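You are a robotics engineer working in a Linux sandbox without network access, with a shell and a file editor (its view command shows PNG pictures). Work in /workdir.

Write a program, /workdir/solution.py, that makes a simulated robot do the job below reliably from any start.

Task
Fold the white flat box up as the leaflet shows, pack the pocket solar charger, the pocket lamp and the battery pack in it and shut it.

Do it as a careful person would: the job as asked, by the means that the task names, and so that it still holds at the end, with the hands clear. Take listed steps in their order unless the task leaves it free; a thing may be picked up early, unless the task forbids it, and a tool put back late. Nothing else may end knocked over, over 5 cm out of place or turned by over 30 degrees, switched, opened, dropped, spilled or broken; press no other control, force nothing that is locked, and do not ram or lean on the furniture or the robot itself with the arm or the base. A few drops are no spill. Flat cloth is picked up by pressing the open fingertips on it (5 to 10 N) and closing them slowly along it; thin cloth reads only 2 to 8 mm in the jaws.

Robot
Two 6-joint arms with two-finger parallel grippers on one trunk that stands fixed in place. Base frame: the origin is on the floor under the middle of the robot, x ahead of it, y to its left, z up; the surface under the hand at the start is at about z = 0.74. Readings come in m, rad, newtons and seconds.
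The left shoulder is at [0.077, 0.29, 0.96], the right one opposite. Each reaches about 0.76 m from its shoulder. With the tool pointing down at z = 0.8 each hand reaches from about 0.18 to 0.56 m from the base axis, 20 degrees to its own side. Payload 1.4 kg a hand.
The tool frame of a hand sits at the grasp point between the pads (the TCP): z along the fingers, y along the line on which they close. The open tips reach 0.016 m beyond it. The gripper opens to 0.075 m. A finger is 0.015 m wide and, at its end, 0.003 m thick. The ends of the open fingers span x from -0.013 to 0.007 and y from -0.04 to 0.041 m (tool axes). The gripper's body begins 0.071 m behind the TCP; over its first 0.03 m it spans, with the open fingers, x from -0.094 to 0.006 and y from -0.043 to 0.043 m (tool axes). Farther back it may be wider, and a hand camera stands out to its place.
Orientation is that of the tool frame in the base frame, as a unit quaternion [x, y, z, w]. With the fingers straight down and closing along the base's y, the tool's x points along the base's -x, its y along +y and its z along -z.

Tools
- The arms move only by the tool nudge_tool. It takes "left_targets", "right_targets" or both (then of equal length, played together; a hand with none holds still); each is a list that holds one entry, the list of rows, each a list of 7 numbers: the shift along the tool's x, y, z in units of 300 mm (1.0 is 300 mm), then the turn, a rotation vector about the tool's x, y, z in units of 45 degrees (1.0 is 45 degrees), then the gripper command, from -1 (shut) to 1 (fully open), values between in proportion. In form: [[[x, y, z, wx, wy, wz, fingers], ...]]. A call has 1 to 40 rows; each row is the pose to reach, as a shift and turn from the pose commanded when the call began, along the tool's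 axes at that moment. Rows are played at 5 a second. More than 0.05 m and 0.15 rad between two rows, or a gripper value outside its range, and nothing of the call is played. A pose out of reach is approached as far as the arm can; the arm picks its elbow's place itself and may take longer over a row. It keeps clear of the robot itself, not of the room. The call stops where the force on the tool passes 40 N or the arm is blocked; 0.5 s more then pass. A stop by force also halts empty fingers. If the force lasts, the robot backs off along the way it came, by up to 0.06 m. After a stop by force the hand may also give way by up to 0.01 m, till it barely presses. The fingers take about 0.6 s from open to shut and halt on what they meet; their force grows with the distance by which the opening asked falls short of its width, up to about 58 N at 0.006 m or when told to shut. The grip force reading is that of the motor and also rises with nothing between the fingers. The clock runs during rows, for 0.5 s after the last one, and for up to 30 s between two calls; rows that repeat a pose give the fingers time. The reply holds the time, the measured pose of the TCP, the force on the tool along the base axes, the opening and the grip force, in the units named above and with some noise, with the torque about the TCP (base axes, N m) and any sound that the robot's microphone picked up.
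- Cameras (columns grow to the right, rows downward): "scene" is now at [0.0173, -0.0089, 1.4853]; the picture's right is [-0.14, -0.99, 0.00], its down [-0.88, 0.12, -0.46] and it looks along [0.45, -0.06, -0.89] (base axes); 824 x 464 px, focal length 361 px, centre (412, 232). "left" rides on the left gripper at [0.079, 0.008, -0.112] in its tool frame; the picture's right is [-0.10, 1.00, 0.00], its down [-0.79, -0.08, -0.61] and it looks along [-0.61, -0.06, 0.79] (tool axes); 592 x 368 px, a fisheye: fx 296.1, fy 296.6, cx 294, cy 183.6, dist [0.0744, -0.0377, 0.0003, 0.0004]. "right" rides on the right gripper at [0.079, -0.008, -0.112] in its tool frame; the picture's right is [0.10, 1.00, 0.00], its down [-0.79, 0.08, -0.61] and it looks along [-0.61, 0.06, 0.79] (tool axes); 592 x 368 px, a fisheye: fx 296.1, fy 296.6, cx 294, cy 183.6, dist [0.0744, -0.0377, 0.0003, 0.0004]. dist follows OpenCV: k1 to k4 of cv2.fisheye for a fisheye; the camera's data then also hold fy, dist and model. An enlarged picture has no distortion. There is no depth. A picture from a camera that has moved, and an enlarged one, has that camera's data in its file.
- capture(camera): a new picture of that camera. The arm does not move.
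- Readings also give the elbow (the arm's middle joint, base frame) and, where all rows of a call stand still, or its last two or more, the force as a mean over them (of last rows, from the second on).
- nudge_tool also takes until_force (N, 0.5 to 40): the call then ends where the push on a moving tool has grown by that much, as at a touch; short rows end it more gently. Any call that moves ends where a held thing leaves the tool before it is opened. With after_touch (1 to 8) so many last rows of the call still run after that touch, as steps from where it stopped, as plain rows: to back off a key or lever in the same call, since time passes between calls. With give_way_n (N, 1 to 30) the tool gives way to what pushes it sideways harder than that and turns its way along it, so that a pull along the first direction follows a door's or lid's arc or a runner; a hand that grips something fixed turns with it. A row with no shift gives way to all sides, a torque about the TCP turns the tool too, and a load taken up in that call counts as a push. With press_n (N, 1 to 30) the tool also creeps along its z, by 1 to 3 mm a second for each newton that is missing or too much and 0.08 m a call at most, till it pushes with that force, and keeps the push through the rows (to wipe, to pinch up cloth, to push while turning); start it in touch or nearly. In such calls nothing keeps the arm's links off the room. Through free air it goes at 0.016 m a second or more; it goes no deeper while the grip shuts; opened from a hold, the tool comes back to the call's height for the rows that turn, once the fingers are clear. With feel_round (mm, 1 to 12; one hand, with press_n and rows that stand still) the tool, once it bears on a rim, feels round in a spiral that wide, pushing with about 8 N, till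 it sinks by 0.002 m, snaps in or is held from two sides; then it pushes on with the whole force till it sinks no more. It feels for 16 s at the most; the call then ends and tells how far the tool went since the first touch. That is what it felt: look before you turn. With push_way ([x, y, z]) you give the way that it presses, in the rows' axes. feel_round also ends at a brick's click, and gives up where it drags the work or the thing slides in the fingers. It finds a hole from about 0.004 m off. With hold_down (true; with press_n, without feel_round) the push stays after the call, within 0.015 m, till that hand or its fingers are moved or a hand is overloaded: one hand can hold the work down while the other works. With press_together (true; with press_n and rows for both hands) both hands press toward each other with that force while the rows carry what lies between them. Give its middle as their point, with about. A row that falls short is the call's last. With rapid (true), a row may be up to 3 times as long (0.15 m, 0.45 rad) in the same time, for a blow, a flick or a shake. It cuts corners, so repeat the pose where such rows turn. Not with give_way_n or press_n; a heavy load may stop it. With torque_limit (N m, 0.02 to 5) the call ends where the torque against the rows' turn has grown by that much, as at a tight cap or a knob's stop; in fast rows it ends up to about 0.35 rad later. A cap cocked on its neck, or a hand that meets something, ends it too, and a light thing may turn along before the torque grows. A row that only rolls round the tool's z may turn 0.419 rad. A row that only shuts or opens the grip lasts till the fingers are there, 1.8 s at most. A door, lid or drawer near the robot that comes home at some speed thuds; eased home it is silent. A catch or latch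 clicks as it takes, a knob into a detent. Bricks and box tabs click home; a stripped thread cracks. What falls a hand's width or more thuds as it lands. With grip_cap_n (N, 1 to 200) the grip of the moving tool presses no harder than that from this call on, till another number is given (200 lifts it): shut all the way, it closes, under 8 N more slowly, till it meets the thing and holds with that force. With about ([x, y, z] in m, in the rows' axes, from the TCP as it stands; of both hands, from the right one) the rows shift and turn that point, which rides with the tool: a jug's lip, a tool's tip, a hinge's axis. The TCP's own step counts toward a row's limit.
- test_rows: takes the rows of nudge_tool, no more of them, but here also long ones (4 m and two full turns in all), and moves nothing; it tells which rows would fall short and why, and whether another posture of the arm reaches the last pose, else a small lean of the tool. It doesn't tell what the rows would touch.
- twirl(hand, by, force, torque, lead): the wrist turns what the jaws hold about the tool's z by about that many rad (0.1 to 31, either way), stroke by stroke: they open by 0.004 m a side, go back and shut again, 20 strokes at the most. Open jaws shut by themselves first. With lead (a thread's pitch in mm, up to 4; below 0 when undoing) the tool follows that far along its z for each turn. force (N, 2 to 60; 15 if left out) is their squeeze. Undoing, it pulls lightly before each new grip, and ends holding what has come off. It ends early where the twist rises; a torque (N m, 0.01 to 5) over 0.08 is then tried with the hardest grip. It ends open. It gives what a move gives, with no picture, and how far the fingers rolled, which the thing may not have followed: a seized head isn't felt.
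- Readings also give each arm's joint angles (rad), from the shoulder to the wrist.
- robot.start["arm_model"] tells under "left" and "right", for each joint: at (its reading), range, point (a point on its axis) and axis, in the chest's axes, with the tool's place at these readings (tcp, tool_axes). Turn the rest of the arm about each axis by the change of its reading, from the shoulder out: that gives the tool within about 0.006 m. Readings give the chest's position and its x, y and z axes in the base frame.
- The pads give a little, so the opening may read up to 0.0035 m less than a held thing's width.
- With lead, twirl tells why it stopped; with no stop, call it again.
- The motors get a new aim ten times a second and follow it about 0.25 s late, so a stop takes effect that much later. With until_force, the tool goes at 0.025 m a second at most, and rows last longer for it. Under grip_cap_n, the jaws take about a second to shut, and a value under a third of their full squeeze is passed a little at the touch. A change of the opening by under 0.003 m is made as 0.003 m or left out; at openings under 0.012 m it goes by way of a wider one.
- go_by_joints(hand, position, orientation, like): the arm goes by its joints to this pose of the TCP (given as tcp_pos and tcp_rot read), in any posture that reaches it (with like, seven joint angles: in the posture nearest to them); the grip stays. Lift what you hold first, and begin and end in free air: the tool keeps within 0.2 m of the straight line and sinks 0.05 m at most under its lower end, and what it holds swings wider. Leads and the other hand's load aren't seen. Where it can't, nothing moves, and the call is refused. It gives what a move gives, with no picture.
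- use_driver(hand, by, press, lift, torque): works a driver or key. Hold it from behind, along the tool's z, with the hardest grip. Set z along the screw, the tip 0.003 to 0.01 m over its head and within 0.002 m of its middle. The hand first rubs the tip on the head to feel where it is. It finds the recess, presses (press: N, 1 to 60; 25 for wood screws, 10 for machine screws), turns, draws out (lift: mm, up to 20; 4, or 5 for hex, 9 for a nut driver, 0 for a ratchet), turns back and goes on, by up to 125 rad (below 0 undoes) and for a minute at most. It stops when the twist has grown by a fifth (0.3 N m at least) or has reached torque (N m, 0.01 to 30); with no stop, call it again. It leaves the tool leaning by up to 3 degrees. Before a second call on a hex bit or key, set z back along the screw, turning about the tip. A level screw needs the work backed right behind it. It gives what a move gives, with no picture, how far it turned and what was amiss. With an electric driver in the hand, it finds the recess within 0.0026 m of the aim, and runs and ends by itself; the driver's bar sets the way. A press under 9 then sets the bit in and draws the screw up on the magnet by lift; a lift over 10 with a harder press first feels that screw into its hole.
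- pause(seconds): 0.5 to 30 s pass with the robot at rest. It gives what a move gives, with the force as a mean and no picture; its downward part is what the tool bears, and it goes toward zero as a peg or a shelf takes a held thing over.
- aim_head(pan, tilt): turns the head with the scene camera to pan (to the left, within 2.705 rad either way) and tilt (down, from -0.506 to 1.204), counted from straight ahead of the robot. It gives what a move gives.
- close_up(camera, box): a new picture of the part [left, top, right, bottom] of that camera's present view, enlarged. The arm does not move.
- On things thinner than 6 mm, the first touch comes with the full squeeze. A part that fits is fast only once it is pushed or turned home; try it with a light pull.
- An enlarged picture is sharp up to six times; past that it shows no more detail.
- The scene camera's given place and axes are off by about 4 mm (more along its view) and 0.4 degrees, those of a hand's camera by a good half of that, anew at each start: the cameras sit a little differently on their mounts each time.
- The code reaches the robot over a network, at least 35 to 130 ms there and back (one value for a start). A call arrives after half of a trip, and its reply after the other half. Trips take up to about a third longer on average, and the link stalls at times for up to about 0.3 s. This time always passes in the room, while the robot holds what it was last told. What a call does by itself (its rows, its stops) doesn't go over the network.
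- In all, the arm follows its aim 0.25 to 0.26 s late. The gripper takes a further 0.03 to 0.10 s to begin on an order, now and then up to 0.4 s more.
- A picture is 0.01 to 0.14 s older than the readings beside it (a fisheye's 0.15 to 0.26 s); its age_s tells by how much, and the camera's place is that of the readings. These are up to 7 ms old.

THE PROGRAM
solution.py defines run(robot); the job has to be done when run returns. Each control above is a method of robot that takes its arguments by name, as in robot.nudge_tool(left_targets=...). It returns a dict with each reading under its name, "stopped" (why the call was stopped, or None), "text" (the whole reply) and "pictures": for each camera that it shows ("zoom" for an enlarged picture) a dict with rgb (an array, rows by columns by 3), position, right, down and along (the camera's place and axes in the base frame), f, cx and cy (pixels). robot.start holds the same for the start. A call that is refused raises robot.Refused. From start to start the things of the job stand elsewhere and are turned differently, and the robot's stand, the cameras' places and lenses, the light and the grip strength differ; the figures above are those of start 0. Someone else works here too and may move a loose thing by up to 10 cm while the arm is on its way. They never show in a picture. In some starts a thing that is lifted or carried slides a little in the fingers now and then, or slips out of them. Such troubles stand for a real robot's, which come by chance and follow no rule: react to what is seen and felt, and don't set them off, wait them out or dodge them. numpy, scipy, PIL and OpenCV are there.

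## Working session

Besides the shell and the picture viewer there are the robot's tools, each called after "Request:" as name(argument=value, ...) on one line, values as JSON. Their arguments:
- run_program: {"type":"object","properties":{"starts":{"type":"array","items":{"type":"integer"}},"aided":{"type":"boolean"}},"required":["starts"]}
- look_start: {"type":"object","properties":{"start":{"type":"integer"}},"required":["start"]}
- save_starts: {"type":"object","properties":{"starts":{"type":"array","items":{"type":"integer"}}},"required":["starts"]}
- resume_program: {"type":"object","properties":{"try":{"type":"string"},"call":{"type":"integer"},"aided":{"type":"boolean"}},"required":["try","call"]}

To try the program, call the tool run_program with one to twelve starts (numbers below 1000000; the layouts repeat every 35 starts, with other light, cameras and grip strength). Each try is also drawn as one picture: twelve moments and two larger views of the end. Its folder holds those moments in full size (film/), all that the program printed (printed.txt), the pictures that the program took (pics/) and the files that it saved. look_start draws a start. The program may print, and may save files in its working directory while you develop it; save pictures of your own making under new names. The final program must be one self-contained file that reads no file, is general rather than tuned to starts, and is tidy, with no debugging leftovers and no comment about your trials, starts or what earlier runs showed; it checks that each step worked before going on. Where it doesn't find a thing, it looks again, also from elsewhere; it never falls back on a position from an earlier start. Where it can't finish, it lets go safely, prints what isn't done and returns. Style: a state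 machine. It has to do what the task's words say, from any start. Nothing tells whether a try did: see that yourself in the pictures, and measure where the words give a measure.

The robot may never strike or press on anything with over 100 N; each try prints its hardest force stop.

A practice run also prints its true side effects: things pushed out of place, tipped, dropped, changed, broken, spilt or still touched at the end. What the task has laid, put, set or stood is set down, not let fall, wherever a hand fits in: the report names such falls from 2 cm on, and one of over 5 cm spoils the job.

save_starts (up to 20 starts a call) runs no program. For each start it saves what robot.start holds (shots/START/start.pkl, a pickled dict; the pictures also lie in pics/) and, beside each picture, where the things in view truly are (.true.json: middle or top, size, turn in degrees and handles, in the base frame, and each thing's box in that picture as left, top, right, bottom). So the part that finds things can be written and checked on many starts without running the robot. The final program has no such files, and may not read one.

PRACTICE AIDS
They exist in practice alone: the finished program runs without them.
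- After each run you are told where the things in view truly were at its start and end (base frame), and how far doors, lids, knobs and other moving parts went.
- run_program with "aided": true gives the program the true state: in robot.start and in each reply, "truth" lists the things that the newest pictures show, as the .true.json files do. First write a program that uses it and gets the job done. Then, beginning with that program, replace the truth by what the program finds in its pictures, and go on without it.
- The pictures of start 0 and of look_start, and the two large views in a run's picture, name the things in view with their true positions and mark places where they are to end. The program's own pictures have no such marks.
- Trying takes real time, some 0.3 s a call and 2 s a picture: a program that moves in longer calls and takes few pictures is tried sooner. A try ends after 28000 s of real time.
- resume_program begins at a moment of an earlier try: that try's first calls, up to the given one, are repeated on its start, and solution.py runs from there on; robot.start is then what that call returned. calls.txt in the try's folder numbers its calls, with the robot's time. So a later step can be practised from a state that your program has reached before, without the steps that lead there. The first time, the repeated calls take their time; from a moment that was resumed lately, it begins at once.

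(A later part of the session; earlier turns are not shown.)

```bash
cd /workdir; cat parts/50_job.py
```

```text
# ---------------------------------------------------------------------------------------------------- the steps

class Fold:
    """A step of the leaflet: the angles that it should leave, the least that will do, and what else it may leave."""

    item = None

    def __init__(self, name, result, least, skills, state=lambda angles: None, mishaps=()):
        self.name, self.result, self.least, self.state, self.mishaps = name, result, least, state, mishaps
        self.variants = functools.lru_cache(None)(lambda state: tasks_of(skills(state)))
        self.tries = 0

    def done(self, eyes):
        return all(eyes.angles[panel] >= angle for panel, angle in self.least.items())

    def tasks(self, planner):
        return self.variants(self.state(planner.eyes.angles))

    def outcomes(self, angles):
        return [{**angles, **change} for change in (self.result, {}, *self.mishaps)]


class Lock(Fold):
    """A fold that is only done once its tabs have clicked."""

    def done(self, eyes):
        return super().done(eyes) and eyes.hands.clicked


class Pair(Fold):
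    """A fold of two panels. If no place for the box serves, the holder may lean more and they may go one at a time."""

    def tasks(self, planner):
        both = self.state(planner.eyes.angles)
        states = itertools.product(dict.fromkeys([both, *zip(both)]), (28, 42)) if planner.cornered else [(both, 28)]
        return [task for state in states for task in self.variants(state)]


class Pack:
    """The step of laying one thing in the tray. One that has only fallen in is taken again and laid, if it can be."""

    def __init__(self, item):
        self.name, self.item, self.tries, self.laid = "pack the " + item, item, 0, False
        self.slot = Frame(4, ITEMS[item].slot, 0)
        self.lays = [Task(within(self.slot, lift.grip.take), lift.worker, lift.grip) for lift in lifts(item)]

    def done(self, eyes):
        return self.laid and eyes.in_tray(eyes.items[self.item])

    def take_for(self, lay, takes):
        """The easiest grip with the same hand at the same slant."""
        alike = [(ease, take) for ease, take in takes
                 if take.worker == lay.worker and take.grip.slant() == lay.grip.slant()]
        return max(alike, key=lambda rated: rated[0])[1] if alike else None

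    def tasks(self, planner):
        takes = planner.takes(self.item, lifts(self.item))
        return [lay for lay in self.lays if self.take_for(lay, takes)] or self.lays


def side_step(side):
    wall, *ears = (SIDES[side] + part for part in (" side", " front ear", " back ear"))

    def skills(flat):
        return [on_side(side, fold_side(heading, tilt, holder, flat))
                for heading, holder in ((0, 0), (0, 90), (180, 90), (180, 180)) for tilt in (12, 24, 36)]

    return Fold("fold up the " + wall, {wall: 82, **dict.fromkeys(ears, -12)}, {wall: 71, **dict.fromkeys(ears, -45)},
                skills, lambda angles: angles[wall] < 14, [{wall: 25}])


def ears_step(side):
    ears = {-1: SIDES[side] + " front ear", 1: SIDES[side] + " back ear"}

    def skills(state):
        holds = [grip_on_side(1, wall_grip(u, -97, tool(heading, state[1]), CARD)) for u, heading in ((25, 0), (-25, 180))]
        return [on_side(side, fold_ears(hold, dict(state[0]), tilt)) for hold in holds for tilt in (10, 18, 26)]

    def starts(angles):
        return tuple((end, round(angles[ear], -1)) for end, ear in ears.items() if angles[ear] < 74)

    return Pair("turn in the %s ears" % SIDES[side], dict.fromkeys(ears.values(), 88), dict.fromkeys(ears.values(), 74),
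                skills, starts, [{ear: 88} for ear in ears.values()])


def front_step():
    def skills(state):
        return [on_side(side, roll_front(*state, wall_grip(20, -97, tool(0, 28), CARD), tilt, tool(*press)))
                for side in SIDES for tilt in (-5, 8, 20) for press in ((-90, 5), (90, 5), (-90, 14))]

    def state(angles):
        wall, bend = angles["front wall"], angles["wall top"] + angles["inner wall"]
        return (0, 0) if wall + bend < 18 else (4 * round(wall / 4), 6 * round(bend / 6))

    def front(*angles):
        return dict(zip(("front wall", "wall top", "inner wall"), angles))

    locked = {**front(89, 88, 91), **{name + part: 89 for name in SIDES.values() for part in (" side", " front ear")}}
    return Lock("roll the front wall over and lock it", locked, front(80, 45, 45), skills, state,
                [front(*angles) for angles in ((51, 51, 62), (45, 0, 0), (52, 50, 12), (89, 6, 136), (20, 5, 35))])


def wing_step(side):
    def skills(_):
        return [on_side(side, fold_edge(wall_grip(-53, -60, tool(*holder), DOUBLE_WALL), Frame(165, -92, 0), 102, *worker))
                for holder in itertools.product((90, -90), (5, 28)) for worker in itertools.product((0, 180), (5, 20, 35))]

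    wing = SIDES[side] + " wing"
    return Fold("bend up the " + wing, {wing: 55}, {wing: 40}, skills)


def flap_step():
    def skills(_):
        return [fold_edge(wall_grip(-53, v, tool(*holder), DOUBLE_WALL), Frame(204.6, 0, 90), 140, *worker)
                for v in (-60, 60) for holder in itertools.product((90, -90), (5, 28))
                for worker in itertools.product((0, 180), (5, 20, 35))]

    return Fold("bend up the flap", {"flap": 78}, {"flap": 62}, skills)


def lid_step():
    def skills(state):
        name, angle = state
        if name == "wings in":
            variants = [tuck_flap(angle, ry(lean) @ tool(-90, tilt), ry(-front_lean) @ tool(-90, front_tilt))
                        for lean, tilt, front_lean, front_tilt in itertools.product((18, 36), (10, 28), (48, 38), (-8, 6))]
        else:
            variants = [raise_lid(name, angle, tilt, plate_lean)
                        + to_follow(tuck_flap(50, ry(36) @ tool(-90, 28), ry(-48) @ tool(-90, front_tilt)))
                        for tilt, front_tilt, plate_lean in itertools.product((20, 28, 35), (-8, 6), (42, 48))]
        return [on_side(side, beats) for side in SIDES for beats in variants]

    def state(angles):
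        back, slope = angles["back wall"], angles["back wall"] + angles["lid"] - 90
        if back < 14:
            return "open", 2 * round(angles["flap"] / 2) if angles["flap"] > 60 else 78
        return ("half raised", 0) if back < 55 else ("raised", 0) if slope < 42 else ("wings in", 2 * round(slope / 2))

    def lid(back, top, wings, flap):
        return {"back wall": back, "lid": top, "left wing": wings, "right wing": wings, "flap": flap}

    return Fold("shut the lid", lid(90, 90, 87, 90), {"back wall": 80, "lid": 81}, skills, state,
                [lid(83, 66, 87, 70), lid(83, 54, 87, 78), lid(73, 31, 50, 76), lid(60, 10, 55, 76), lid(25, 0, 55, 78)])


def make_stages():
    """The leaflet's order. The steps within a stage may come in any order."""
    return [[side_step(side) for side in SIDES], [ears_step(side) for side in SIDES], [front_step()],
            [wing_step(side) for side in SIDES] + [flap_step()], [Pack(item) for item in ITEMS], [lid_step()]]


# ---------------------------------------------------------------------------------------------------- the job

class Job:
    """The state machine. Each state does one thing and returns the next state."""

    MOST_TRIES, MOST_TROUBLES, MOST_MOVES = 7, 20, 60
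    CARRY = 84

    def __init__(self, robot):
        self.hands = Hands(robot)
        self.eyes, self.planner, self.stages = Eyes(self.hands), None, make_stages()
        self.calibrations = {h: Calibration(arm, robot.start["pictures"][h]) for h, arm in self.hands.arms.items()}
        self.first_look = robot.start["pictures"]["scene"], self.hands.figures()
        self.uncalibrated = list(HANDS)
        self.step = self.task = self.path = self.item = self.target = None
        self.expected, self.troubles, self.moves = None, 0, 0

    def run(self):
        state = self.survey
        while state:
            try:
                state = state()
            except Trouble as trouble:
                print("While in '%s': %s." % (state.__name__, trouble))
                self.troubles += 1
                if self.task:
                    self.task.failures += 1
                state = None if state == self.give_up else self.recover
        undone = [step.name for stage in self.stages for step in stage if not (self.planner and step.done(self.eyes))]
        print("Not done: %s." % "; ".join(undone) if undone else "The box is folded, packed and shut.")

    def survey(self):
        hands, eyes = self.hands, self.eyes
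        hands.park("left")
        hands.stand_aside("right")
        eyes.find_blank()
        eyes.find_items(list(ITEMS))
        sights = [eyes.sight(eyes.capture(eyes.GAZES[0])), eyes.sight(*self.first_look)]
        hands.park()
        hands.room = eyes.room = Room([eyes.sight(eyes.capture(eyes.GAZES[0])), *sights], eyes.loose())
        self.planner = Planner(hands.arms, eyes)
        return self.calibrate

    def calibrate(self):
        """One hand looks at the flat blank from many sides, to learn where its readings are wrong."""
        hands, hand, box = self.hands, self.uncalibrated[0], self.eyes.box
        calibration = self.calibrations[hand]
        calibration.forget()
        for way in calibration.poses(box, hands.room, hands.arms[OTHER[hand]].figure()):
            hands.go(hand, way)
            hands.move({hand: [Way(), Way()]})
            calibration.add(hands.call("capture", camera=hand)["pictures"][hand], box)
        following = self.inspect()
        if abs(self.eyes.box.outer(RIM) - box.outer(RIM)).max() > 8:
            raise Trouble("the box has moved")
        if len(calibration.sightings) < 5:
            raise Trouble("the %s hand saw too little of the box" % hand)
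        self.uncalibrated.pop(0)
        return following if self.uncalibrated else self.choose

    def inspect(self):
        """Draw the hands back, and see how the box is folded and where everything lies."""
        eyes, self.task = self.eyes, None
        self.hands.park()
        guesses, free = self.expected or ([eyes.angles], [])
        sight = eyes.find_box(guesses, free)
        self.expected = None
        if eyes.angles["back wall"] < 14:
            missing = eyes.spot(sight, ITEMS, 0.8)
            if missing:
                eyes.find_items(missing)
                self.hands.park()
        return self.calibrate if self.uncalibrated else self.choose

    def choose(self):
        """Take the next step where the box lies. Else haul the box first, and before either move things out of the way."""
        eyes, planner = self.eyes, self.planner
        while len(self.stages) > 2 and all(step.done(eyes) for step in self.stages[0]):
            eyes.angles.update(*[step.result for step in self.stages.pop(0) if isinstance(step, Lock)])
        stages = [steps for steps in ([step for step in stage if not step.done(eyes)] for stage in self.stages) if steps]
        self.moves += 1
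        if not stages:
            return None
        if self.moves > self.MOST_MOVES or any(step.tries >= self.MOST_TRIES for step in stages[0]):
            return self.give_up
        doable = [step for step in stages[0] if not step.item or planner.takes(step.item, lifts(step.item))]
        for step in stages[0]:
            if step.item and eyes.in_tray(eyes.items[step.item]):
                if step not in doable or step.tries > 3:
                    step.laid = True
                    return self.choose
                doable = [step]
                break
        for name in planner.far_things() + ([] if doable else [step.item for step in stages[0]]):
            if self.plan_shift(name, [], []):
                return self.shift
        options = [(step, task) for step in doable for task in [planner.pick(step.tasks(planner), eyes.box)] if task]
        if options:
            self.step, task = min(options, key=lambda option: len(planner.touched(option[1], eyes.box)))
            legs, tasks = [], [task] + [task for _, task in options]
        else:
            for step in [] if doable else stages[0]:
                step.tries += 2
            stages[0] = doable or stages[0]
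            legs, tasks = planner.hauls([[step.tasks(planner) for step in stage] for stage in stages])
        for name in planner.in_the_way(legs, tasks):
            if name not in planner.stuck:
                return self.shift if self.plan_shift(name, legs, tasks) else self.choose
        if legs:
            self.task, self.path = legs[0]
            return self.haul
        self.task = tasks[0]
        self.step.tries += 1
        return self.pack if self.step.item else self.fold

    def plan_shift(self, name, legs, tasks):
        found = name not in self.planner.stuck and self.planner.shift(name, legs, tasks)
        if found:
            self.item, (self.task, self.target) = name, found
        return found

    def fold(self):
        self.hands.clicked = False
        self.expected = self.step.outcomes(self.eyes.angles), list(self.step.least)
        self.hands.play(within(self.eyes.box, self.task.beats), self.task.worker, self.eyes.confirm_box)
        return self.inspect

    def haul(self):
        hands, eyes, hand, grip = self.hands, self.eyes, self.task.worker, self.task.grip
        hands.play(within(eyes.box, grip.take), hand, eyes.confirm_box)
        hands.move({hand: [Frame(*pose).ways([grip.carry])[0] for pose in fine_path(self.path)]})
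        eyes.box_lies_at(Frame(*self.path[-1]))
        hands.play(within(eyes.box, grip.let), hand)
        self.planner.stuck.clear()
        return self.inspect

    def shift(self):
        self.carry(self.item, self.task, self.task.grip, self.target, lambda: None)
        self.planner.stuck.clear()
        return self.inspect

    def pack(self):
        step, box = self.step, self.eyes.box
        take = step.take_for(self.task, self.planner.takes(step.item, lifts(step.item)))
        slot = Frame(*box.outer(step.slot.origin)[:2], box.pose[2])
        step.laid = False
        self.carry(step.item, take, self.task.grip, slot, self.eyes.confirm_box)
        step.laid = True
        self.planner.stuck.clear()
        return self.inspect

    def carry(self, name, take, grip, target, check):
        """Take a thing and, if the check passes, set it down at the target, with the grip as it is to be there."""
        hands, hand, (hover, seize) = self.hands, take.worker, take.grip.take
        hands.play(within(self.eyes.items[name], [hover]), hand)
        origin = self.eyes.confirm_item(name, self.calibrations[hand])
        hands.play(within(origin, [Beat(hover.ways[0][-1:]), seize]), hand)
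        start, end = (way._replace(p=way.p * (1, 1, 0) + up(self.CARRY))
                      for way in origin.ways([take.grip.carry]) + target.ways([grip.carry]))
        try:
            hands.move({hand: [start]})
            hands.move({hand: hands.route(hand, end, self.CARRY)})
            hands.settle([hand])
            if hands.arms[hand].width < seize.jaws[0]:
                raise Trouble("the %s has slipped from the fingers" % name)
            check()
        except Trouble:
            if hands.arms[hand].width >= seize.jaws[0]:
                hands.move({hand: hands.route(hand, start, self.CARRY)})
                hands.play(within(origin, take.grip.let), hand)
            raise
        self.eyes.items[name] = target
        hands.play(within(target, grip.let), hand)

    def recover(self):
        if self.troubles > self.MOST_TROUBLES:
            return self.give_up
        self.hands.let_go()
        return self.inspect if self.planner else self.survey

    def give_up(self):
        self.hands.let_go()
        self.hands.park()


def run(robot):
    Job(robot).run()
```

```bash
cd /workdir; for s in 175 178; do echo "=== $s"; awk '/== (rtl|rl|rt)/{p=1} p' runs/176_start$s/trace.txt | head -0; grep -n '^==' runs/176_start$s/trace.txt | tail -8; done
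```

```text
=== 175
177:== Hl(347,49,-55) #333 t693 [427.  -31.   55.5] 
184:== rw/r8 #345 t726 [357.5  46.  -54. ] 19
197:== sc/r20 #368 t777 [359.5  44.5 -52.2] 
207:== l/r20 #387 t808 [359.5  44.5 -52.2] 
217:== bp/r7 #406 t841 [359.5  44.5 -52.2] 
227:== l/r6 #424 t874 [359.5  44.5 -52.2] 1
256:== l/r6 #470 t976 [353.   48.  -56.7] 1
277:== l/r15 #499 t1044 [353.   56.  -56.4] 25
=== 178
223:== Hr(386,-80,-62) #416 t812 [425.5 -20.5  58.5] 
230:== Sr0:b(320,-420) #428 t843 [389. -82. -61.] 
239:== rw/r10 #444 t866 [389. -82. -61.] 7
252:== sc/r20 #467 t917 [389. -84. -60.] 
262:== l/r20 #484 t946 [388.5 -84.  -59.8] 
272:== bp/r20 #502 t977 [388.5 -84.  -60. ] 
282:== l/r3 #518 t1004 [388.5 -84.  -60. ] 17
306:== l/r6 #551 t1078 [388.5 -79.  -69.7] 25
```

```bash
cd /workdir; sed -n '227,$p' runs/176_start175/trace.txt; echo; echo ======178; sed -n '282,$p' runs/176_start178/trace.txt
```

```text
== l/r6 #424 t874 [359.5  44.5 -52.2] 1
  agree #430 0.93
  0 #430 l(-39 94 52) F(2 1 -1) w30.1 r(212 -1 50) F(0 0 -0) w35.5  
  1 #431 l(-17 96 32) F(3 1 -11) w1.9 r(212 -1 50) F(-0 -0 0) w35.5  
  2 #432 l(-17 96 32) F(1 0 -10) w1.9 r(207 1 20) F(0 -0 -2) w1.9  
  3 #434 l(-17 96 32) F(2 0 -10) w1.9 r(137 1 129) F(-1 2 0) w1.9 bw 42 lid 12 fl 76 
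  4 #435 l(-17 96 32) F(0 2 -9) w1.9 r(249 -49 17) F(2 3 -0) w0.0 bw 16 lid 0 
  5 #436 l(-17 96 32) F(2 -1 -10) w1.9 r(44 -49 114) F(-3 -2 -1) w0.0 lbe 90 rbe 90 lid 11 
  6 #437 l(-17 96 32) F(2 0 -11) w1.9 r(36 -80 112) F(-2 -2 -1) w61.8 lid 21 
  7 #439 l(-17 96 32) F(2 1 -9) w1.9 r(24 -81 100) F(-2 -0 -1) w61.8  
  8 #440 l(-50 119 73) F(0 -0 1) w24.0 r(25 -82 103) F(-1 0 -1) w61.8 bw 91 box(-3 -2 -2|0)
  9 #441 l(-49 124 78) F(-0 0 0) w0.0 r(25 -82 103) F(-2 0 0) w61.8 lid 18 box(-3 -2 -2|0)
  10 #444 l(14 120 95) F(-0 -1 -0) w0.0 r(25 -82 103) F(-1 1 0) w61.8  box(-3 -2 -2|0)
  11 #445 l(5 86 92) F(2 -5 -1) w0.0 r(24 -61 101) F(-2 4 -1) w62.4 lw 106 rw 101 box(-4 -1 -2|0)
  12 #446 l(-2 85 85) F(3 -6 -1) w0.0 r(18 -60 96) F(-3 6 -4) w62.4 lid 24 rw 104 box(-4 -1 -2|0)
  13 #447 l(-9 85 76) F(4 -2 -3) w0.0 r(13 -60 92) F(-2 4 -1) w62.4 lid 31 box(-4 -1 -2|0)
  14 #448 l(-16 84 67) F(2 -4 0) w0.0 r(9 -59 85) F(-2 7 -7) w62.4 lid 42 box(-4 -1 -2|0)
  15 #449 l(-20 84 56) F(4 -2 -0) w0.0 r(9 -59 79) F(-2 6 -4) w62.4 lid 57 box(-4 0 -3|0)
  16 #450 l(-9 118 64) F(-0 -2 0) w0.0 r(-7 -71 72) F(-2 -1 -1) w61.8 lw 88 rw 86 box(-6 -3 -4|0)
  17 #452 l(-46 135 132) F(0 -0 0) w0.0 r(-9 -72 64) F(-2 -0 -1) w62.1 lid 62 box(-6 -3 -4|0)
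  18 #454 r(-9 -72 64) F(0 -1 -2) w62.1  box(-6 -3 -4|0)
  19 #456  lw 61 bw 50 rbe 88 lid 35 rw 61 box(-7 -2 -5|0)
  agree #457 0.85
  agree #459 0.83
  agree #461 0.83
  agree #464 0.80
  agree #467 0.61
  agree #470 0.63
  seen #470 [353.   48.  -56.7] bw70/50 lid10/35  s(7 -50 1) l(7 8 0) b(13 60 3)
== l/r6 #470 t976 [353.   48.  -56.7] 1
  agree #476 0.82
  0 #476 l(-40 96 51) F(0 -0 1) w29.8 r(119 -50 104) F(1 2 -0) w0.0 lbe 88 
  1 #477 l(-16 98 33) F(2 -0 -9) w1.9 r(119 -49 105) F(1 0 -0) w0.0  
  2 #478 l(-16 98 33) F(2 -1 -10) w1.9 r(39 -49 113) F(-1 -2 -1) w0.0 lid 42 
  3 #479 l(-16 98 33) F(2 -1 -10) w1.9 r(30 -81 113) F(-2 -2 1) w62.1 lid 46 fl 73 
  4 #481 l(-16 98 33) F(1 1 -10) w1.9 r(17 -81 105) F(-2 -1 -2) w62.4 lid 49 
  5 #482 l(-53 119 76) F(1 1 1) w24.0 r(21 -85 104) F(-0 -1 -1) w62.1 bw 74 fl 71 box(-2 -5 1|0)
  6 #483 l(-52 125 81) F(1 -1 1) w0.0 r(21 -85 104) F(-0 -0 -1) w62.1  box(-2 -5 1|0)
  7 #486 l(13 122 98) F(-1 -2 0) w0.0 r(21 -85 104) F(0 0 -1) w62.1  box(-2 -5 1|0)
  8 #487 l(8 95 91) F(-1 -5 0) w0.0 r(19 -59 102) F(-0 3 -0) w62.4 lw 100 rw 93 box(-3 2 -0|0)
  9 #488 l(1 94 84) F(2 -5 -2) w0.0 r(13 -57 97) F(-2 5 -1) w62.4 lid 56 rw 99 box(-3 2 -0|0)
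  10 #489 l(-2 93 80) F(3 -5 -3) w0.0 r(11 -57 92) F(-2 8 -6) w62.4 lbe 91 rbe 91 lid 60 rw 101 box(-3 2 -0|0)
  11 #490 l(-4 92 75) F(3 -6 -3) w0.0 r(9 -55 89) F(-4 9 -9) w62.4 lbe 95 rs 91 rbe 93 rw 106 box(-3 2 -0|0)
  12 #491 l(-5 92 69) F(5 -5 -4) w0.0 r(7 -55 87) F(-2 10 -11) w62.4 ls 90 box(-2 3 -0|0)
  13 #492 l(-7 121 64) F(-0 -1 1) w0.0 r(-12 -71 73) F(-1 -1 -1) w62.4 lbe 90 lw 88 rbe 90 rw 89 box(-3 2 -0|0)
  14 #494 l(-45 136 129) F(-0 -1 1) w0.0 r(-13 -73 63) F(-0 -0 -2) w62.4 bw 90 lid 67 box(-3 2 -0|0)
  15 #496 r(-13 -74 62) F(-1 -0 -2) w62.4  box(-3 2 -0|0)
  16 #498   box(-3 2 -0|0)
  agree #499 0.92
  seen #499 [353.   56.  -56.4] bw83/90 lid75/67 box(4 -2 -1|0) s(7 -50 1) l(7 8 0) b(13 60 3)
== l/r15 #499 t1044 [353.   56.  -56.4] 25
  agree #505 0.87
  0 #505 l(-69 10 84) F(-0 -1 0) w0.0 r(-2 -11 96) F(0 -2 0) w0.0  box(4 -2 -1|0)
  1 #506 l(-69 10 84) F(0 -0 1) w0.0 r(-6 -11 76) F(-1 -1 -3) w0.0  box(4 -2 -1|0)
  2 #508 l(-29 11 56) F(3 -1 2) w0.0 r(-6 -11 76) F(-2 1 -3) w0.0 fl 132 box(4 -2 -1|0)
  3 #509 l(-30 12 61) F(2 -0 1) w0.0 r(-2 -11 79) F(-1 -0 -2) w0.0 bw 88 fl 127 box(4 -2 -1|0)
  4 #510 l(-33 12 59) F(3 -0 2) w0.0 r(-3 -11 77) F(-3 3 -6) w0.0 fl 123 box(4 -2 -1|0)
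  5 #511 l(-40 13 56) F(3 -0 1) w0.0 r(-7 -11 66) F(-1 1 -5) w0.0 lid 78 fl 111 box(4 -2 -1|0)
  6 #513 r(-7 -11 66) F(-2 1 -3) w0.0 fl 96 box(4 -2 -1|0)
  7 #515 r(-11 -14 44) F(-0 -2 -6) w0.0 bw 90 lid 93 fl 87 box(4 -2 -1|0)
  8 #516 r(-11 -9 142) F(0 -0 1) w0.0  box(4 -2 -1|0)
  agree #518 0.97
  seen #518 [355.5  51.5 -56.6] bw89 lid110/93  s(7 -50 1) l(7 8 0) b(13 60 3)

======178
== l/r3 #518 t1004 [388.5 -84.  -60. ] 17
  agree #524 0.93
  0 #524 l(-38 96 53) F(1 1 -0) w30.2 r(212 -1 50) F(-0 0 1) w36.5  
  1 #525 l(-14 99 32) F(3 1 -10) w2.0 r(212 -1 50) F(0 1 -1) w36.5  
  2 #526 l(-14 98 32) F(2 0 -10) w2.0 r(208 -0 18) F(-0 3 -1) w2.0  
  3 #528 l(-14 98 32) F(2 -0 -9) w2.0 r(140 2 127) F(-1 1 1) w2.0 bw 40 lid 12 box(-1 0 -0|1)
  4 #529 l(-14 98 32) F(2 1 -9) w2.0 r(251 -52 14) F(0 -0 0) w0.0 bw 15 lid 0 
  5 #530 l(-14 98 32) F(1 0 -10) w2.0 r(47 -46 112) F(-1 0 0) w0.0 lbe 90 rbe 90 lid 11 
  6 #531 l(-13 98 33) F(3 -0 -10) w2.0 r(39 -79 111) F(-3 -1 0) w61.5 lid 19 
  7 #533 l(-13 98 32) F(2 1 -10) w2.0 r(27 -77 102) F(-4 -1 -2) w61.5  
  8 #534 l(-50 119 72) F(0 0 0) w24.1 r(25 -82 102) F(-1 1 -0) w61.5 bw 90 lid 14 box(-7 -2 -4|0)
  9 #535 l(-49 125 78) F(-0 1 1) w0.0 r(25 -82 102) F(0 0 1) w61.5  box(-7 -2 -4|0)
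  10 #538 l(14 119 94) F(-3 -2 1) w0.0 r(25 -82 102) F(-0 0 0) w61.5  box(-7 -2 -4|0)
  11 #539 l(4 83 85) F(2 -4 -4) w0.0 r(25 -63 99) F(-2 5 -2) w62.1 lw 107 rw 98 lid 18 box(-8 -2 -5|0)
  12 #540 l(-4 82 76) F(3 -2 0) w0.0 r(18 -62 95) F(-3 5 -4) w62.1 lid 22 box(-8 -2 -5|0)
  13 #541 l(-10 82 70) F(3 -4 -2) w0.0 r(14 -61 91) F(-2 5 -6) w62.1 lid 27 box(-8 -2 -5|0)
  14 #542 l(-20 81 55) F(6 -3 -0) w0.0 r(9 -60 85) F(-2 7 -5) w62.3 lid 39 box(-7 -1 -5|0)
  15 #543 l(-25 82 43) F(3 -4 1) w0.0 r(7 -60 76) F(-3 8 -10) w62.3 lw 103 rw 100 lid 55 fl 74 box(-7 -1 -5|0)
  16 #544 l(-24 102 42) F(1 1 -0) w0.0 r(-3 -66 73) F(-2 -4 -2) w61.8 lw 92 rw 86 lid 51 box(-3 0 -9|0)
  17 #546 l(-45 135 127) F(-0 0 -0) w0.0 r(-7 -68 63) F(-2 -1 -2) w61.8 lw 86 lid 60 box(-3 0 -10|0)
  18 #548 r(-7 -68 63) F(-1 -2 -4) w61.8  box(-3 0 -10|0)
  19 #550  bw 88 lw 84 rw 84 lid 49 box(-3 0 -10|0)
  agree #551 0.92
  seen #551 [388.5 -79.  -69.7] bw85 lid52  s(7 -50 1) l(6 7 -1) b(11 62 1)
== l/r6 #551 t1078 [388.5 -79.  -69.7] 25
  agree #557 0.92
  0 #557 l(-54 11 116) F(-1 -1 0) w0.0 r(20 -11 112) F(-0 1 1) w0.0  
  1 #558 l(-54 10 116) F(1 0 0) w0.0 r(1 -9 97) F(-0 -1 -2) w0.0 lw 86 rw 86 lid 51 
  2 #560 l(-23 11 82) F(4 0 0) w0.0 r(-1 -9 96) F(-2 -0 -2) w0.0 fl 135 
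  3 #561 l(-26 12 67) F(2 1 0) w0.0 r(-5 -9 86) F(-1 -0 -3) w0.0 bw 86 lid 65 fl 132 
  4 #562 l(-33 11 59) F(3 1 2) w0.0 r(-9 -9 80) F(-1 0 -4) w0.0 lid 69 fl 125 
  5 #563 l(-40 10 55) F(2 0 1) w0.0 r(-12 -9 70) F(-3 1 -4) w0.0 lid 76 fl 115 
  6 #565 r(-13 -9 70) F(-1 1 -3) w0.0 fl 95 
  7 #567 r(-15 -13 49) F(-0 -1 -3) w0.0 bw 88 lid 92 fl 88 
  8 #568 r(-15 -9 144) F(0 -0 2) w0.0  
  agree #570 0.97
  seen #570 [388.5 -80.  -70.2] bw87 lid107/92  s(7 -50 1) l(6 7 -1) b(11 62 1)
```

```bash
cd /workdir; awk '/== l\/.* #414/{p=1} p' runs/176_start176/trace.txt | head -100; cat parts/25_play.py
```

```text
== l/l6 #414 t851 [368.  -65.5  49.7] 26
  agree #420 0.95
  0 #420 l(214 -0 50) F(1 -1 0) w36.5 r(-40 -96 52) F(0 -0 -1) w30.2  
  1 #421 l(214 -0 50) F(-0 -1 -1) w36.5 r(-17 -96 32) F(2 -1 -13) w2.0  
  2 #422 l(210 0 17) F(0 -1 -0) w2.0 r(-17 -97 32) F(2 1 -11) w2.0  
  3 #424 l(140 -1 129) F(-2 -1 1) w2.0 r(-17 -97 32) F(1 1 -10) w2.0 bw 43 lid 12 fl 74 box(1 -0 -1|0)
  4 #425 l(253 53 14) F(2 -2 -0) w0.0 r(-17 -97 32) F(1 -0 -10) w2.0 bw 17 lid 0 fl 76 box(1 -0 -1|0)
  5 #426 l(46 51 110) F(-2 1 -1) w0.0 r(-17 -97 32) F(0 0 -10) w2.0 lbe 90 rbe 90 lid 13 box(1 -0 -1|0)
  6 #427 l(38 81 107) F(-1 1 -1) w62.1 r(-17 -97 32) F(1 0 -11) w2.0 lid 23 box(1 -0 -1|0)
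  7 #429 l(27 80 97) F(-4 1 -2) w62.3 r(-17 -97 32) F(2 0 -11) w2.0  
  8 #430 l(28 83 99) F(-1 -1 0) w62.1 r(-49 -119 77) F(-1 0 2) w24.1 bw 91 lid 20 
  9 #431 l(28 83 99) F(-1 -1 -0) w62.1 r(-50 -125 81) F(-0 0 -1) w0.0  
  10 #434 l(28 83 99) F(-0 -0 -0) w62.1 r(15 -120 97) F(-0 -0 -0) w0.0  
  11 #435 l(26 60 96) F(-2 -4 -2) w62.6 r(5 -88 90) F(2 5 -2) w0.0 lw 104 rw 105 lid 23 
  12 #436 l(21 60 93) F(-3 -3 -5) w62.6 r(-1 -87 83) F(3 5 -1) w0.0 lid 28 
  13 #437 l(15 60 88) F(-3 -5 -6) w62.6 r(-8 -86 73) F(4 3 -0) w0.0 lid 35 
  14 #438 l(10 59 81) F(-2 -6 -5) w62.6 r(-15 -85 63) F(4 4 -1) w0.0 lid 44 fl 72 
  15 #439 l(10 59 75) F(-2 -7 -6) w62.6 r(-19 -85 53) F(3 5 1) w0.0 lid 56 
  16 #440 l(-7 73 69) F(-1 1 -2) w62.3 r(-5 -120 63) F(-1 0 -2) w0.0 lw 87 rw 88 box(-6 5 3|0)
  17 #442 l(-9 74 60) F(-1 1 -3) w62.3 r(-45 -136 130) F(0 0 0) w0.0 lid 65 box(-6 5 3|0)
  18 #444 l(-9 74 60) F(-0 0 -3) w62.3  box(-6 5 3|0)
  19 #446  lbe 88 bw 51 lw 61 rw 61 lid 37 box(-7 6 3|0)
  agree #447 0.87
  seen #447 [359.  -67.5  53.2] bw70/51 lid12/37  s(4 -52 2) l(4 2 3) b(9 46 -0)
== l/l6 #447 t927 [359.  -67.5  53.2] 26
  agree #453 0.85
  0 #453 l(119 50 104) F(-0 0 0) w0.0 r(-41 -97 51) F(-0 0 1) w30.4 rbe 88 
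  1 #454 l(119 50 103) F(-0 1 -1) w0.0 r(-18 -99 33) F(5 -1 -9) w2.0  box(1 -3 -1|0)
  2 #455 l(41 53 113) F(-1 -0 0) w0.0 r(-17 -98 33) F(2 -0 -9) w2.0 lid 44 box(1 -3 -1|0)
  3 #456 l(28 80 112) F(-0 2 -0) w61.8 r(-17 -98 33) F(3 0 -10) w2.0 lid 48 box(1 -3 -1|0)
  4 #458 l(14 82 102) F(-1 1 -1) w61.8 r(-17 -98 33) F(1 -0 -10) w2.0 lid 50 box(1 -3 -1|0)
  5 #459 l(21 87 102) F(-0 -0 -1) w61.8 r(-53 -123 76) F(0 -1 1) w23.8 bw 74 box(-1 3 -2|0)
  6 #460 l(21 87 102) F(-1 -1 0) w61.8 r(-53 -128 80) F(-1 0 1) w0.0  box(-1 3 -2|0)
  7 #463 l(21 87 102) F(-0 -1 0) w61.8 r(14 -120 95) F(1 -0 -0) w0.0  box(-1 3 -2|0)
  8 #464 l(20 60 99) F(0 -3 -1) w62.1 r(9 -93 90) F(0 5 1) w0.0 lw 102 rw 100 lid 53 box(-0 -0 -2|0)
  9 #465 l(13 60 94) F(-1 -4 -1) w62.1 r(2 -92 83) F(1 6 -2) w0.0 lid 57 box(0 0 -2|0)
  10 #466 l(10 60 89) F(-1 -5 -4) w62.1 r(-1 -91 79) F(3 4 -4) w0.0 lbe 90 rbe 90 lid 60 box(0 0 -2|0)
  11 #467 l(9 58 87) F(-2 -7 -6) w62.1 r(-2 -90 75) F(3 4 -4) w0.0 lbe 93 rbe 94 lw 107 box(0 0 -2|0)
  12 #468 l(7 57 83) F(-2 -9 -9) w62.1 r(-5 -91 67) F(4 3 -2) w0.0 lbe 89 rbe 101 lw 110 box(0 0 -2|0)
  13 #469 l(-11 75 70) F(-1 0 -0) w61.8 r(-6 -120 64) F(1 -1 -1) w0.0 rbe 90 lw 88 rw 88 lid 62 box(-0 1 -2|0)
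  14 #471 l(-11 79 59) F(0 -0 -3) w61.8 r(-44 -134 130) F(-1 0 0) w0.0 bw 90 lid 70 box(-0 1 -2|0)
  15 #473 l(-11 80 59) F(-0 1 -3) w61.8  box(-0 1 -2|0)
  16 #475   box(-0 1 -2|0)
  agree #476 0.94
  seen #476 [359.  -68.5  52.3] bw90 lid72  s(4 -52 2) l(4 2 3) b(9 46 -0)
== l/l13 #476 t991 [359.  -68.5  52.3] 56
  agree #482 0.92
  0 #482 l(-4 11 91) F(1 1 0) w0.0 r(-72 -8 76) F(-1 0 1) w0.0  
  1 #483 l(-8 13 72) F(-0 -2 -1) w0.0 r(-72 -9 76) F(0 -1 0) w0.0  
  2 #485 l(1 11 71) F(-4 -2 -6) w0.0 r(-38 -16 58) F(12 2 -7) w0.0 bw 85 lid 77 fl 75 box(11 1 4|0)
  3 #486 l(-1 19 75) F(-0 -1 1) w0.0 r(-27 -20 67) F(2 1 -1) w0.0  box(15 3 6|0)
  4 #487 l(-3 19 73) F(-3 -1 -3) w0.0 r(-27 -21 67) F(2 -1 -1) w0.0  box(16 2 7|0)
  5 #488 l(-9 18 64) F(-1 -1 -2) w0.0 r(-31 -20 67) F(-1 0 0) w0.0 bw 91 fl 62 box(16 2 7|0)
  6 #490 l(-9 18 64) F(-2 -1 -2) w0.0  box(16 2 7|0)
  7 #492 l(-11 19 53) F(-3 -1 -9) w0.0 lid 85 fl 31 box(16 2 7|0)
  8 #493 l(-14 12 144) F(1 -1 1) w0.0 lid 82 fl 51 box(16 2 7|0)
  agree #495 0.83
  agree #497 0.90
  seen #497 [ 368.   -56.  -120.5] bw68/90 lid128/82 box(-0 -1 -180|0) s(4 -52 2) l(4 2 3) b(9 46 -0)
== l/r20 #497 t1030 [ 368.   -56.  -120.5] 1
  agree #502 0.89
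  0 #502 r(-21 -10 51) F(-1 -0 -2) w0.0 fl 48 box(-0 -1 -180|0)
  1 #504 r(-16 -9 50) F(-1 -0 -7) w0.0  box(-0 -1 -180|0)
  2 #505 r(-13 -9 138) F(1 -1 1) w0.0  box(-0 -1 -180|0)
  agree #507 0.90
  seen #507 [ 368.   -56.  -120.5] bw67/90 lid129/83 box(-0 -1 -180|0) s(4 -52 2) l(4 2 3) b(9 46 -0)


def item_grip(size, tilt, heading, skew=None):
    """A grip on a thing that lies along its frame's x axis. With a skew it is a stretch for the thing's near end."""
    width, slack = size[0 if heading % 180 else 1], abs(skew or 0) * 0.8
    R = tool(heading + (skew or 0), tilt)
    u, z = (9 - tilt / 4, 4 + max(drop(R, 0) - 2, 0)) if skew is None else (10, 6 + drop(R, 0))
    p, wide = rz(heading) @ vec(u, (skew or 0) * -0.14, z), min(width + 22 + slack, 75)
    take = [Beat([(p + up(75), R, wide), (p + up(40),)], settle=True),
            Beat([(p,)] + still(4, width - 5), step=12, jaws=(width - 4.5, width + 2.5 + slack))]
    return Grip(take, Way(p + up(28), R, width - 5),
                [Beat([(p + up(12),), (p + up(2 if skew is None else 0),), ()], step=8),
                 Beat(still(3, min(width + 7 + slack, 75)) + [(p + up(75),)], step=25)])


# ---------------------------------------------------------------------------------------------------- the hands

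class Hands(Body):
    """Plays skills, and finds ways through free air between them."""

    def __init__(self, robot):
        super().__init__(robot)
        self.room = None

    def sweep(self, hand, q, stops, gap):
        """Fingertip poses along which the joints turn evenly from stop to stop, never dipping between them."""
        arm, ways = self.arms[hand], []
        for stop in stops:
            goal, low = arm.posture(stop.p, stop.R)[0], min(arm.true_tip(q)[0][2], stop.p[2])
            for share in np.linspace(0, 1, int(abs(goal - q).max() / 0.12) + 2)[1:-1]:
                p, R = arm.true_tip(q + share * (goal - q))
                ways.append(Way(np.maximum(p, (-np.inf, -np.inf, low)), R, gap))
            ways.append(Way(stop.p, stop.R, gap))
            q = goal
        return ways

    def route(self, hand, goal, over=110):
        """The ways from where a hand is to a pose, over the things on the table and clear of the other arm."""
        arm, other = self.arms[hand], self.arms[OTHER[hand]].figure()
        here = arm.aim
        if np.linalg.norm((goal.p - here.p)[:2]) < 40 and np.linalg.norm(turn_of(here.R.T @ goal.R)) < 0.5:
            return [goal]
        ends = [Way(np.maximum(w.p, (-np.inf, -np.inf, over)), w.R) for w in (here, goal)]
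        ends = [high if arm.posture(high.p, high.R)[1] > 1 else w for high, w in zip(ends, (here, goal))]
        first, last = arm.posture(ends[0].p, here.R)[0], arm.posture(*ends[1][:2])[0]

        def midway(share, rise=0, pull=0, swerve=0):
            p, R = arm.true_tip(first + share * (last - first) + swerve)
            return Way(np.maximum(p, (-np.inf, -np.inf, over)) + up(rise) - pull * unit((p - arm.points[0]) * (1, 1, 0)), R)

        bends = itertools.product((((0.25, 0.75), 0), ((0.25, 0.75), 60), ((0.45, 0.95), 30), ((0.05, 0.55), 30)),
                                  (50, 100, 0, 160, 220, -50))
        swerves = np.random.default_rng(0).normal(size=(200, 6)) * np.linspace(0.15, 0.5, 200)[:, None]
        detours = itertools.chain([[]], ([midway(share, rise, pull) for share in shares] for (shares, rise), pull in bends),
                                  ([midway(share, swerve=swerve) for share in (0.2, 0.7)] for swerve in swerves),
                                  [[arm.rest()]])
        best = None
        for tried, detour in enumerate(detours):
            ways = [Way(ends[0].p, here.R)] + self.sweep(hand, first, detour + ends[1:], goal.gap)
            p, R = np.array([w.p for w in ways]), np.array([w.R for w in ways])
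            _, joints, corners = arm.posture(p, R)
            balls, slack = arm.balls(p, R, 50, corners), joints.min() - min(joints[0], joints[-1], 0)
            room = min(apart(balls, other).min() - 10, 10 * slack if slack > -0.3 else -np.inf,
                       self.room.clearance(balls).min() if self.room else np.inf)
            if best is None or room > best[0] + 3:
                best = room, ways
            if best[0] > (12 if tried < 24 else 0):
                break
        if best[0] < -15:
            raise Trouble("the %s hand finds no free way" % hand)
        return best[1] + [goal]

    def go(self, hand, goal):
        self.move({hand: self.route(hand, goal)})
        self.arms[hand].anchor()
        self.arms[hand].parked = False

    def stand_aside(self, hand):
        for swing in (35, 78):
            self.go(hand, self.arms[hand].aside(swing))

    def park(self, *hands):
        for hand in hands or HANDS:
            arm = self.arms[hand]
            if arm.aim.p[2] > 310:
                self.go(hand, arm.aside(40))
            if not arm.parked:
                self.go(hand, arm.rest())
                arm.parked = True

    def let_go(self):
        """Wherever the hands are: stop pushing, open what they hold and draw them back."""
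        busy = {h: arm for h, arm in self.arms.items() if not arm.parked}
        for arm in busy.values():
            arm.restart()
        if busy:
            self.move({h: [Way()] * 2 + [Way(gap=max(arm.gap, arm.width + 24 * (arm.width > 0.8)))] * 4
                       for h, arm in busy.items()})
        for hand in 2 * sorted(busy, key=lambda h: -busy[h].aim.p[2]):
            with contextlib.suppress(Trouble):
                self.draw_back(hand)

    def draw_back(self, hand):
        p, R = self.arms[hand].aim[:2]
        if p[2] < 95:
            back = p - 35 * R[:, 2]
            self.move({hand: [Way(back), Way(np.maximum(back, (-np.inf, -np.inf, 100)))]}, 20)
        self.park(hand)

    def play(self, beats, worker, check=None):
        """Play a skill. The check is made as soon as a hand has settled over its work."""
        for beat in beats:
            ways = {h: w for h, w in zip((worker, OTHER[worker]), beat.ways) if w}
            arm = self.arms[next(iter(ways))]
            if beat.when and not beat.when(self, arm):
                continue
            for hand, (first, *_) in ways.items():
                if self.arms[hand].parked:
                    self.go(hand, first)
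            self.move(ways, beat.step)
            if beat.settle:
                self.settle(list(ways))
                if check:
                    check = check()
            if beat.wait:
                self.wait(beat.wait)
            if beat.jaws and not beat.jaws[0] <= arm.width <= beat.jaws[1]:
                raise Trouble("the %s jaws read %.1f mm" % (arm.name, arm.width))
            if beat.leave:
                self.park(arm.name)
```

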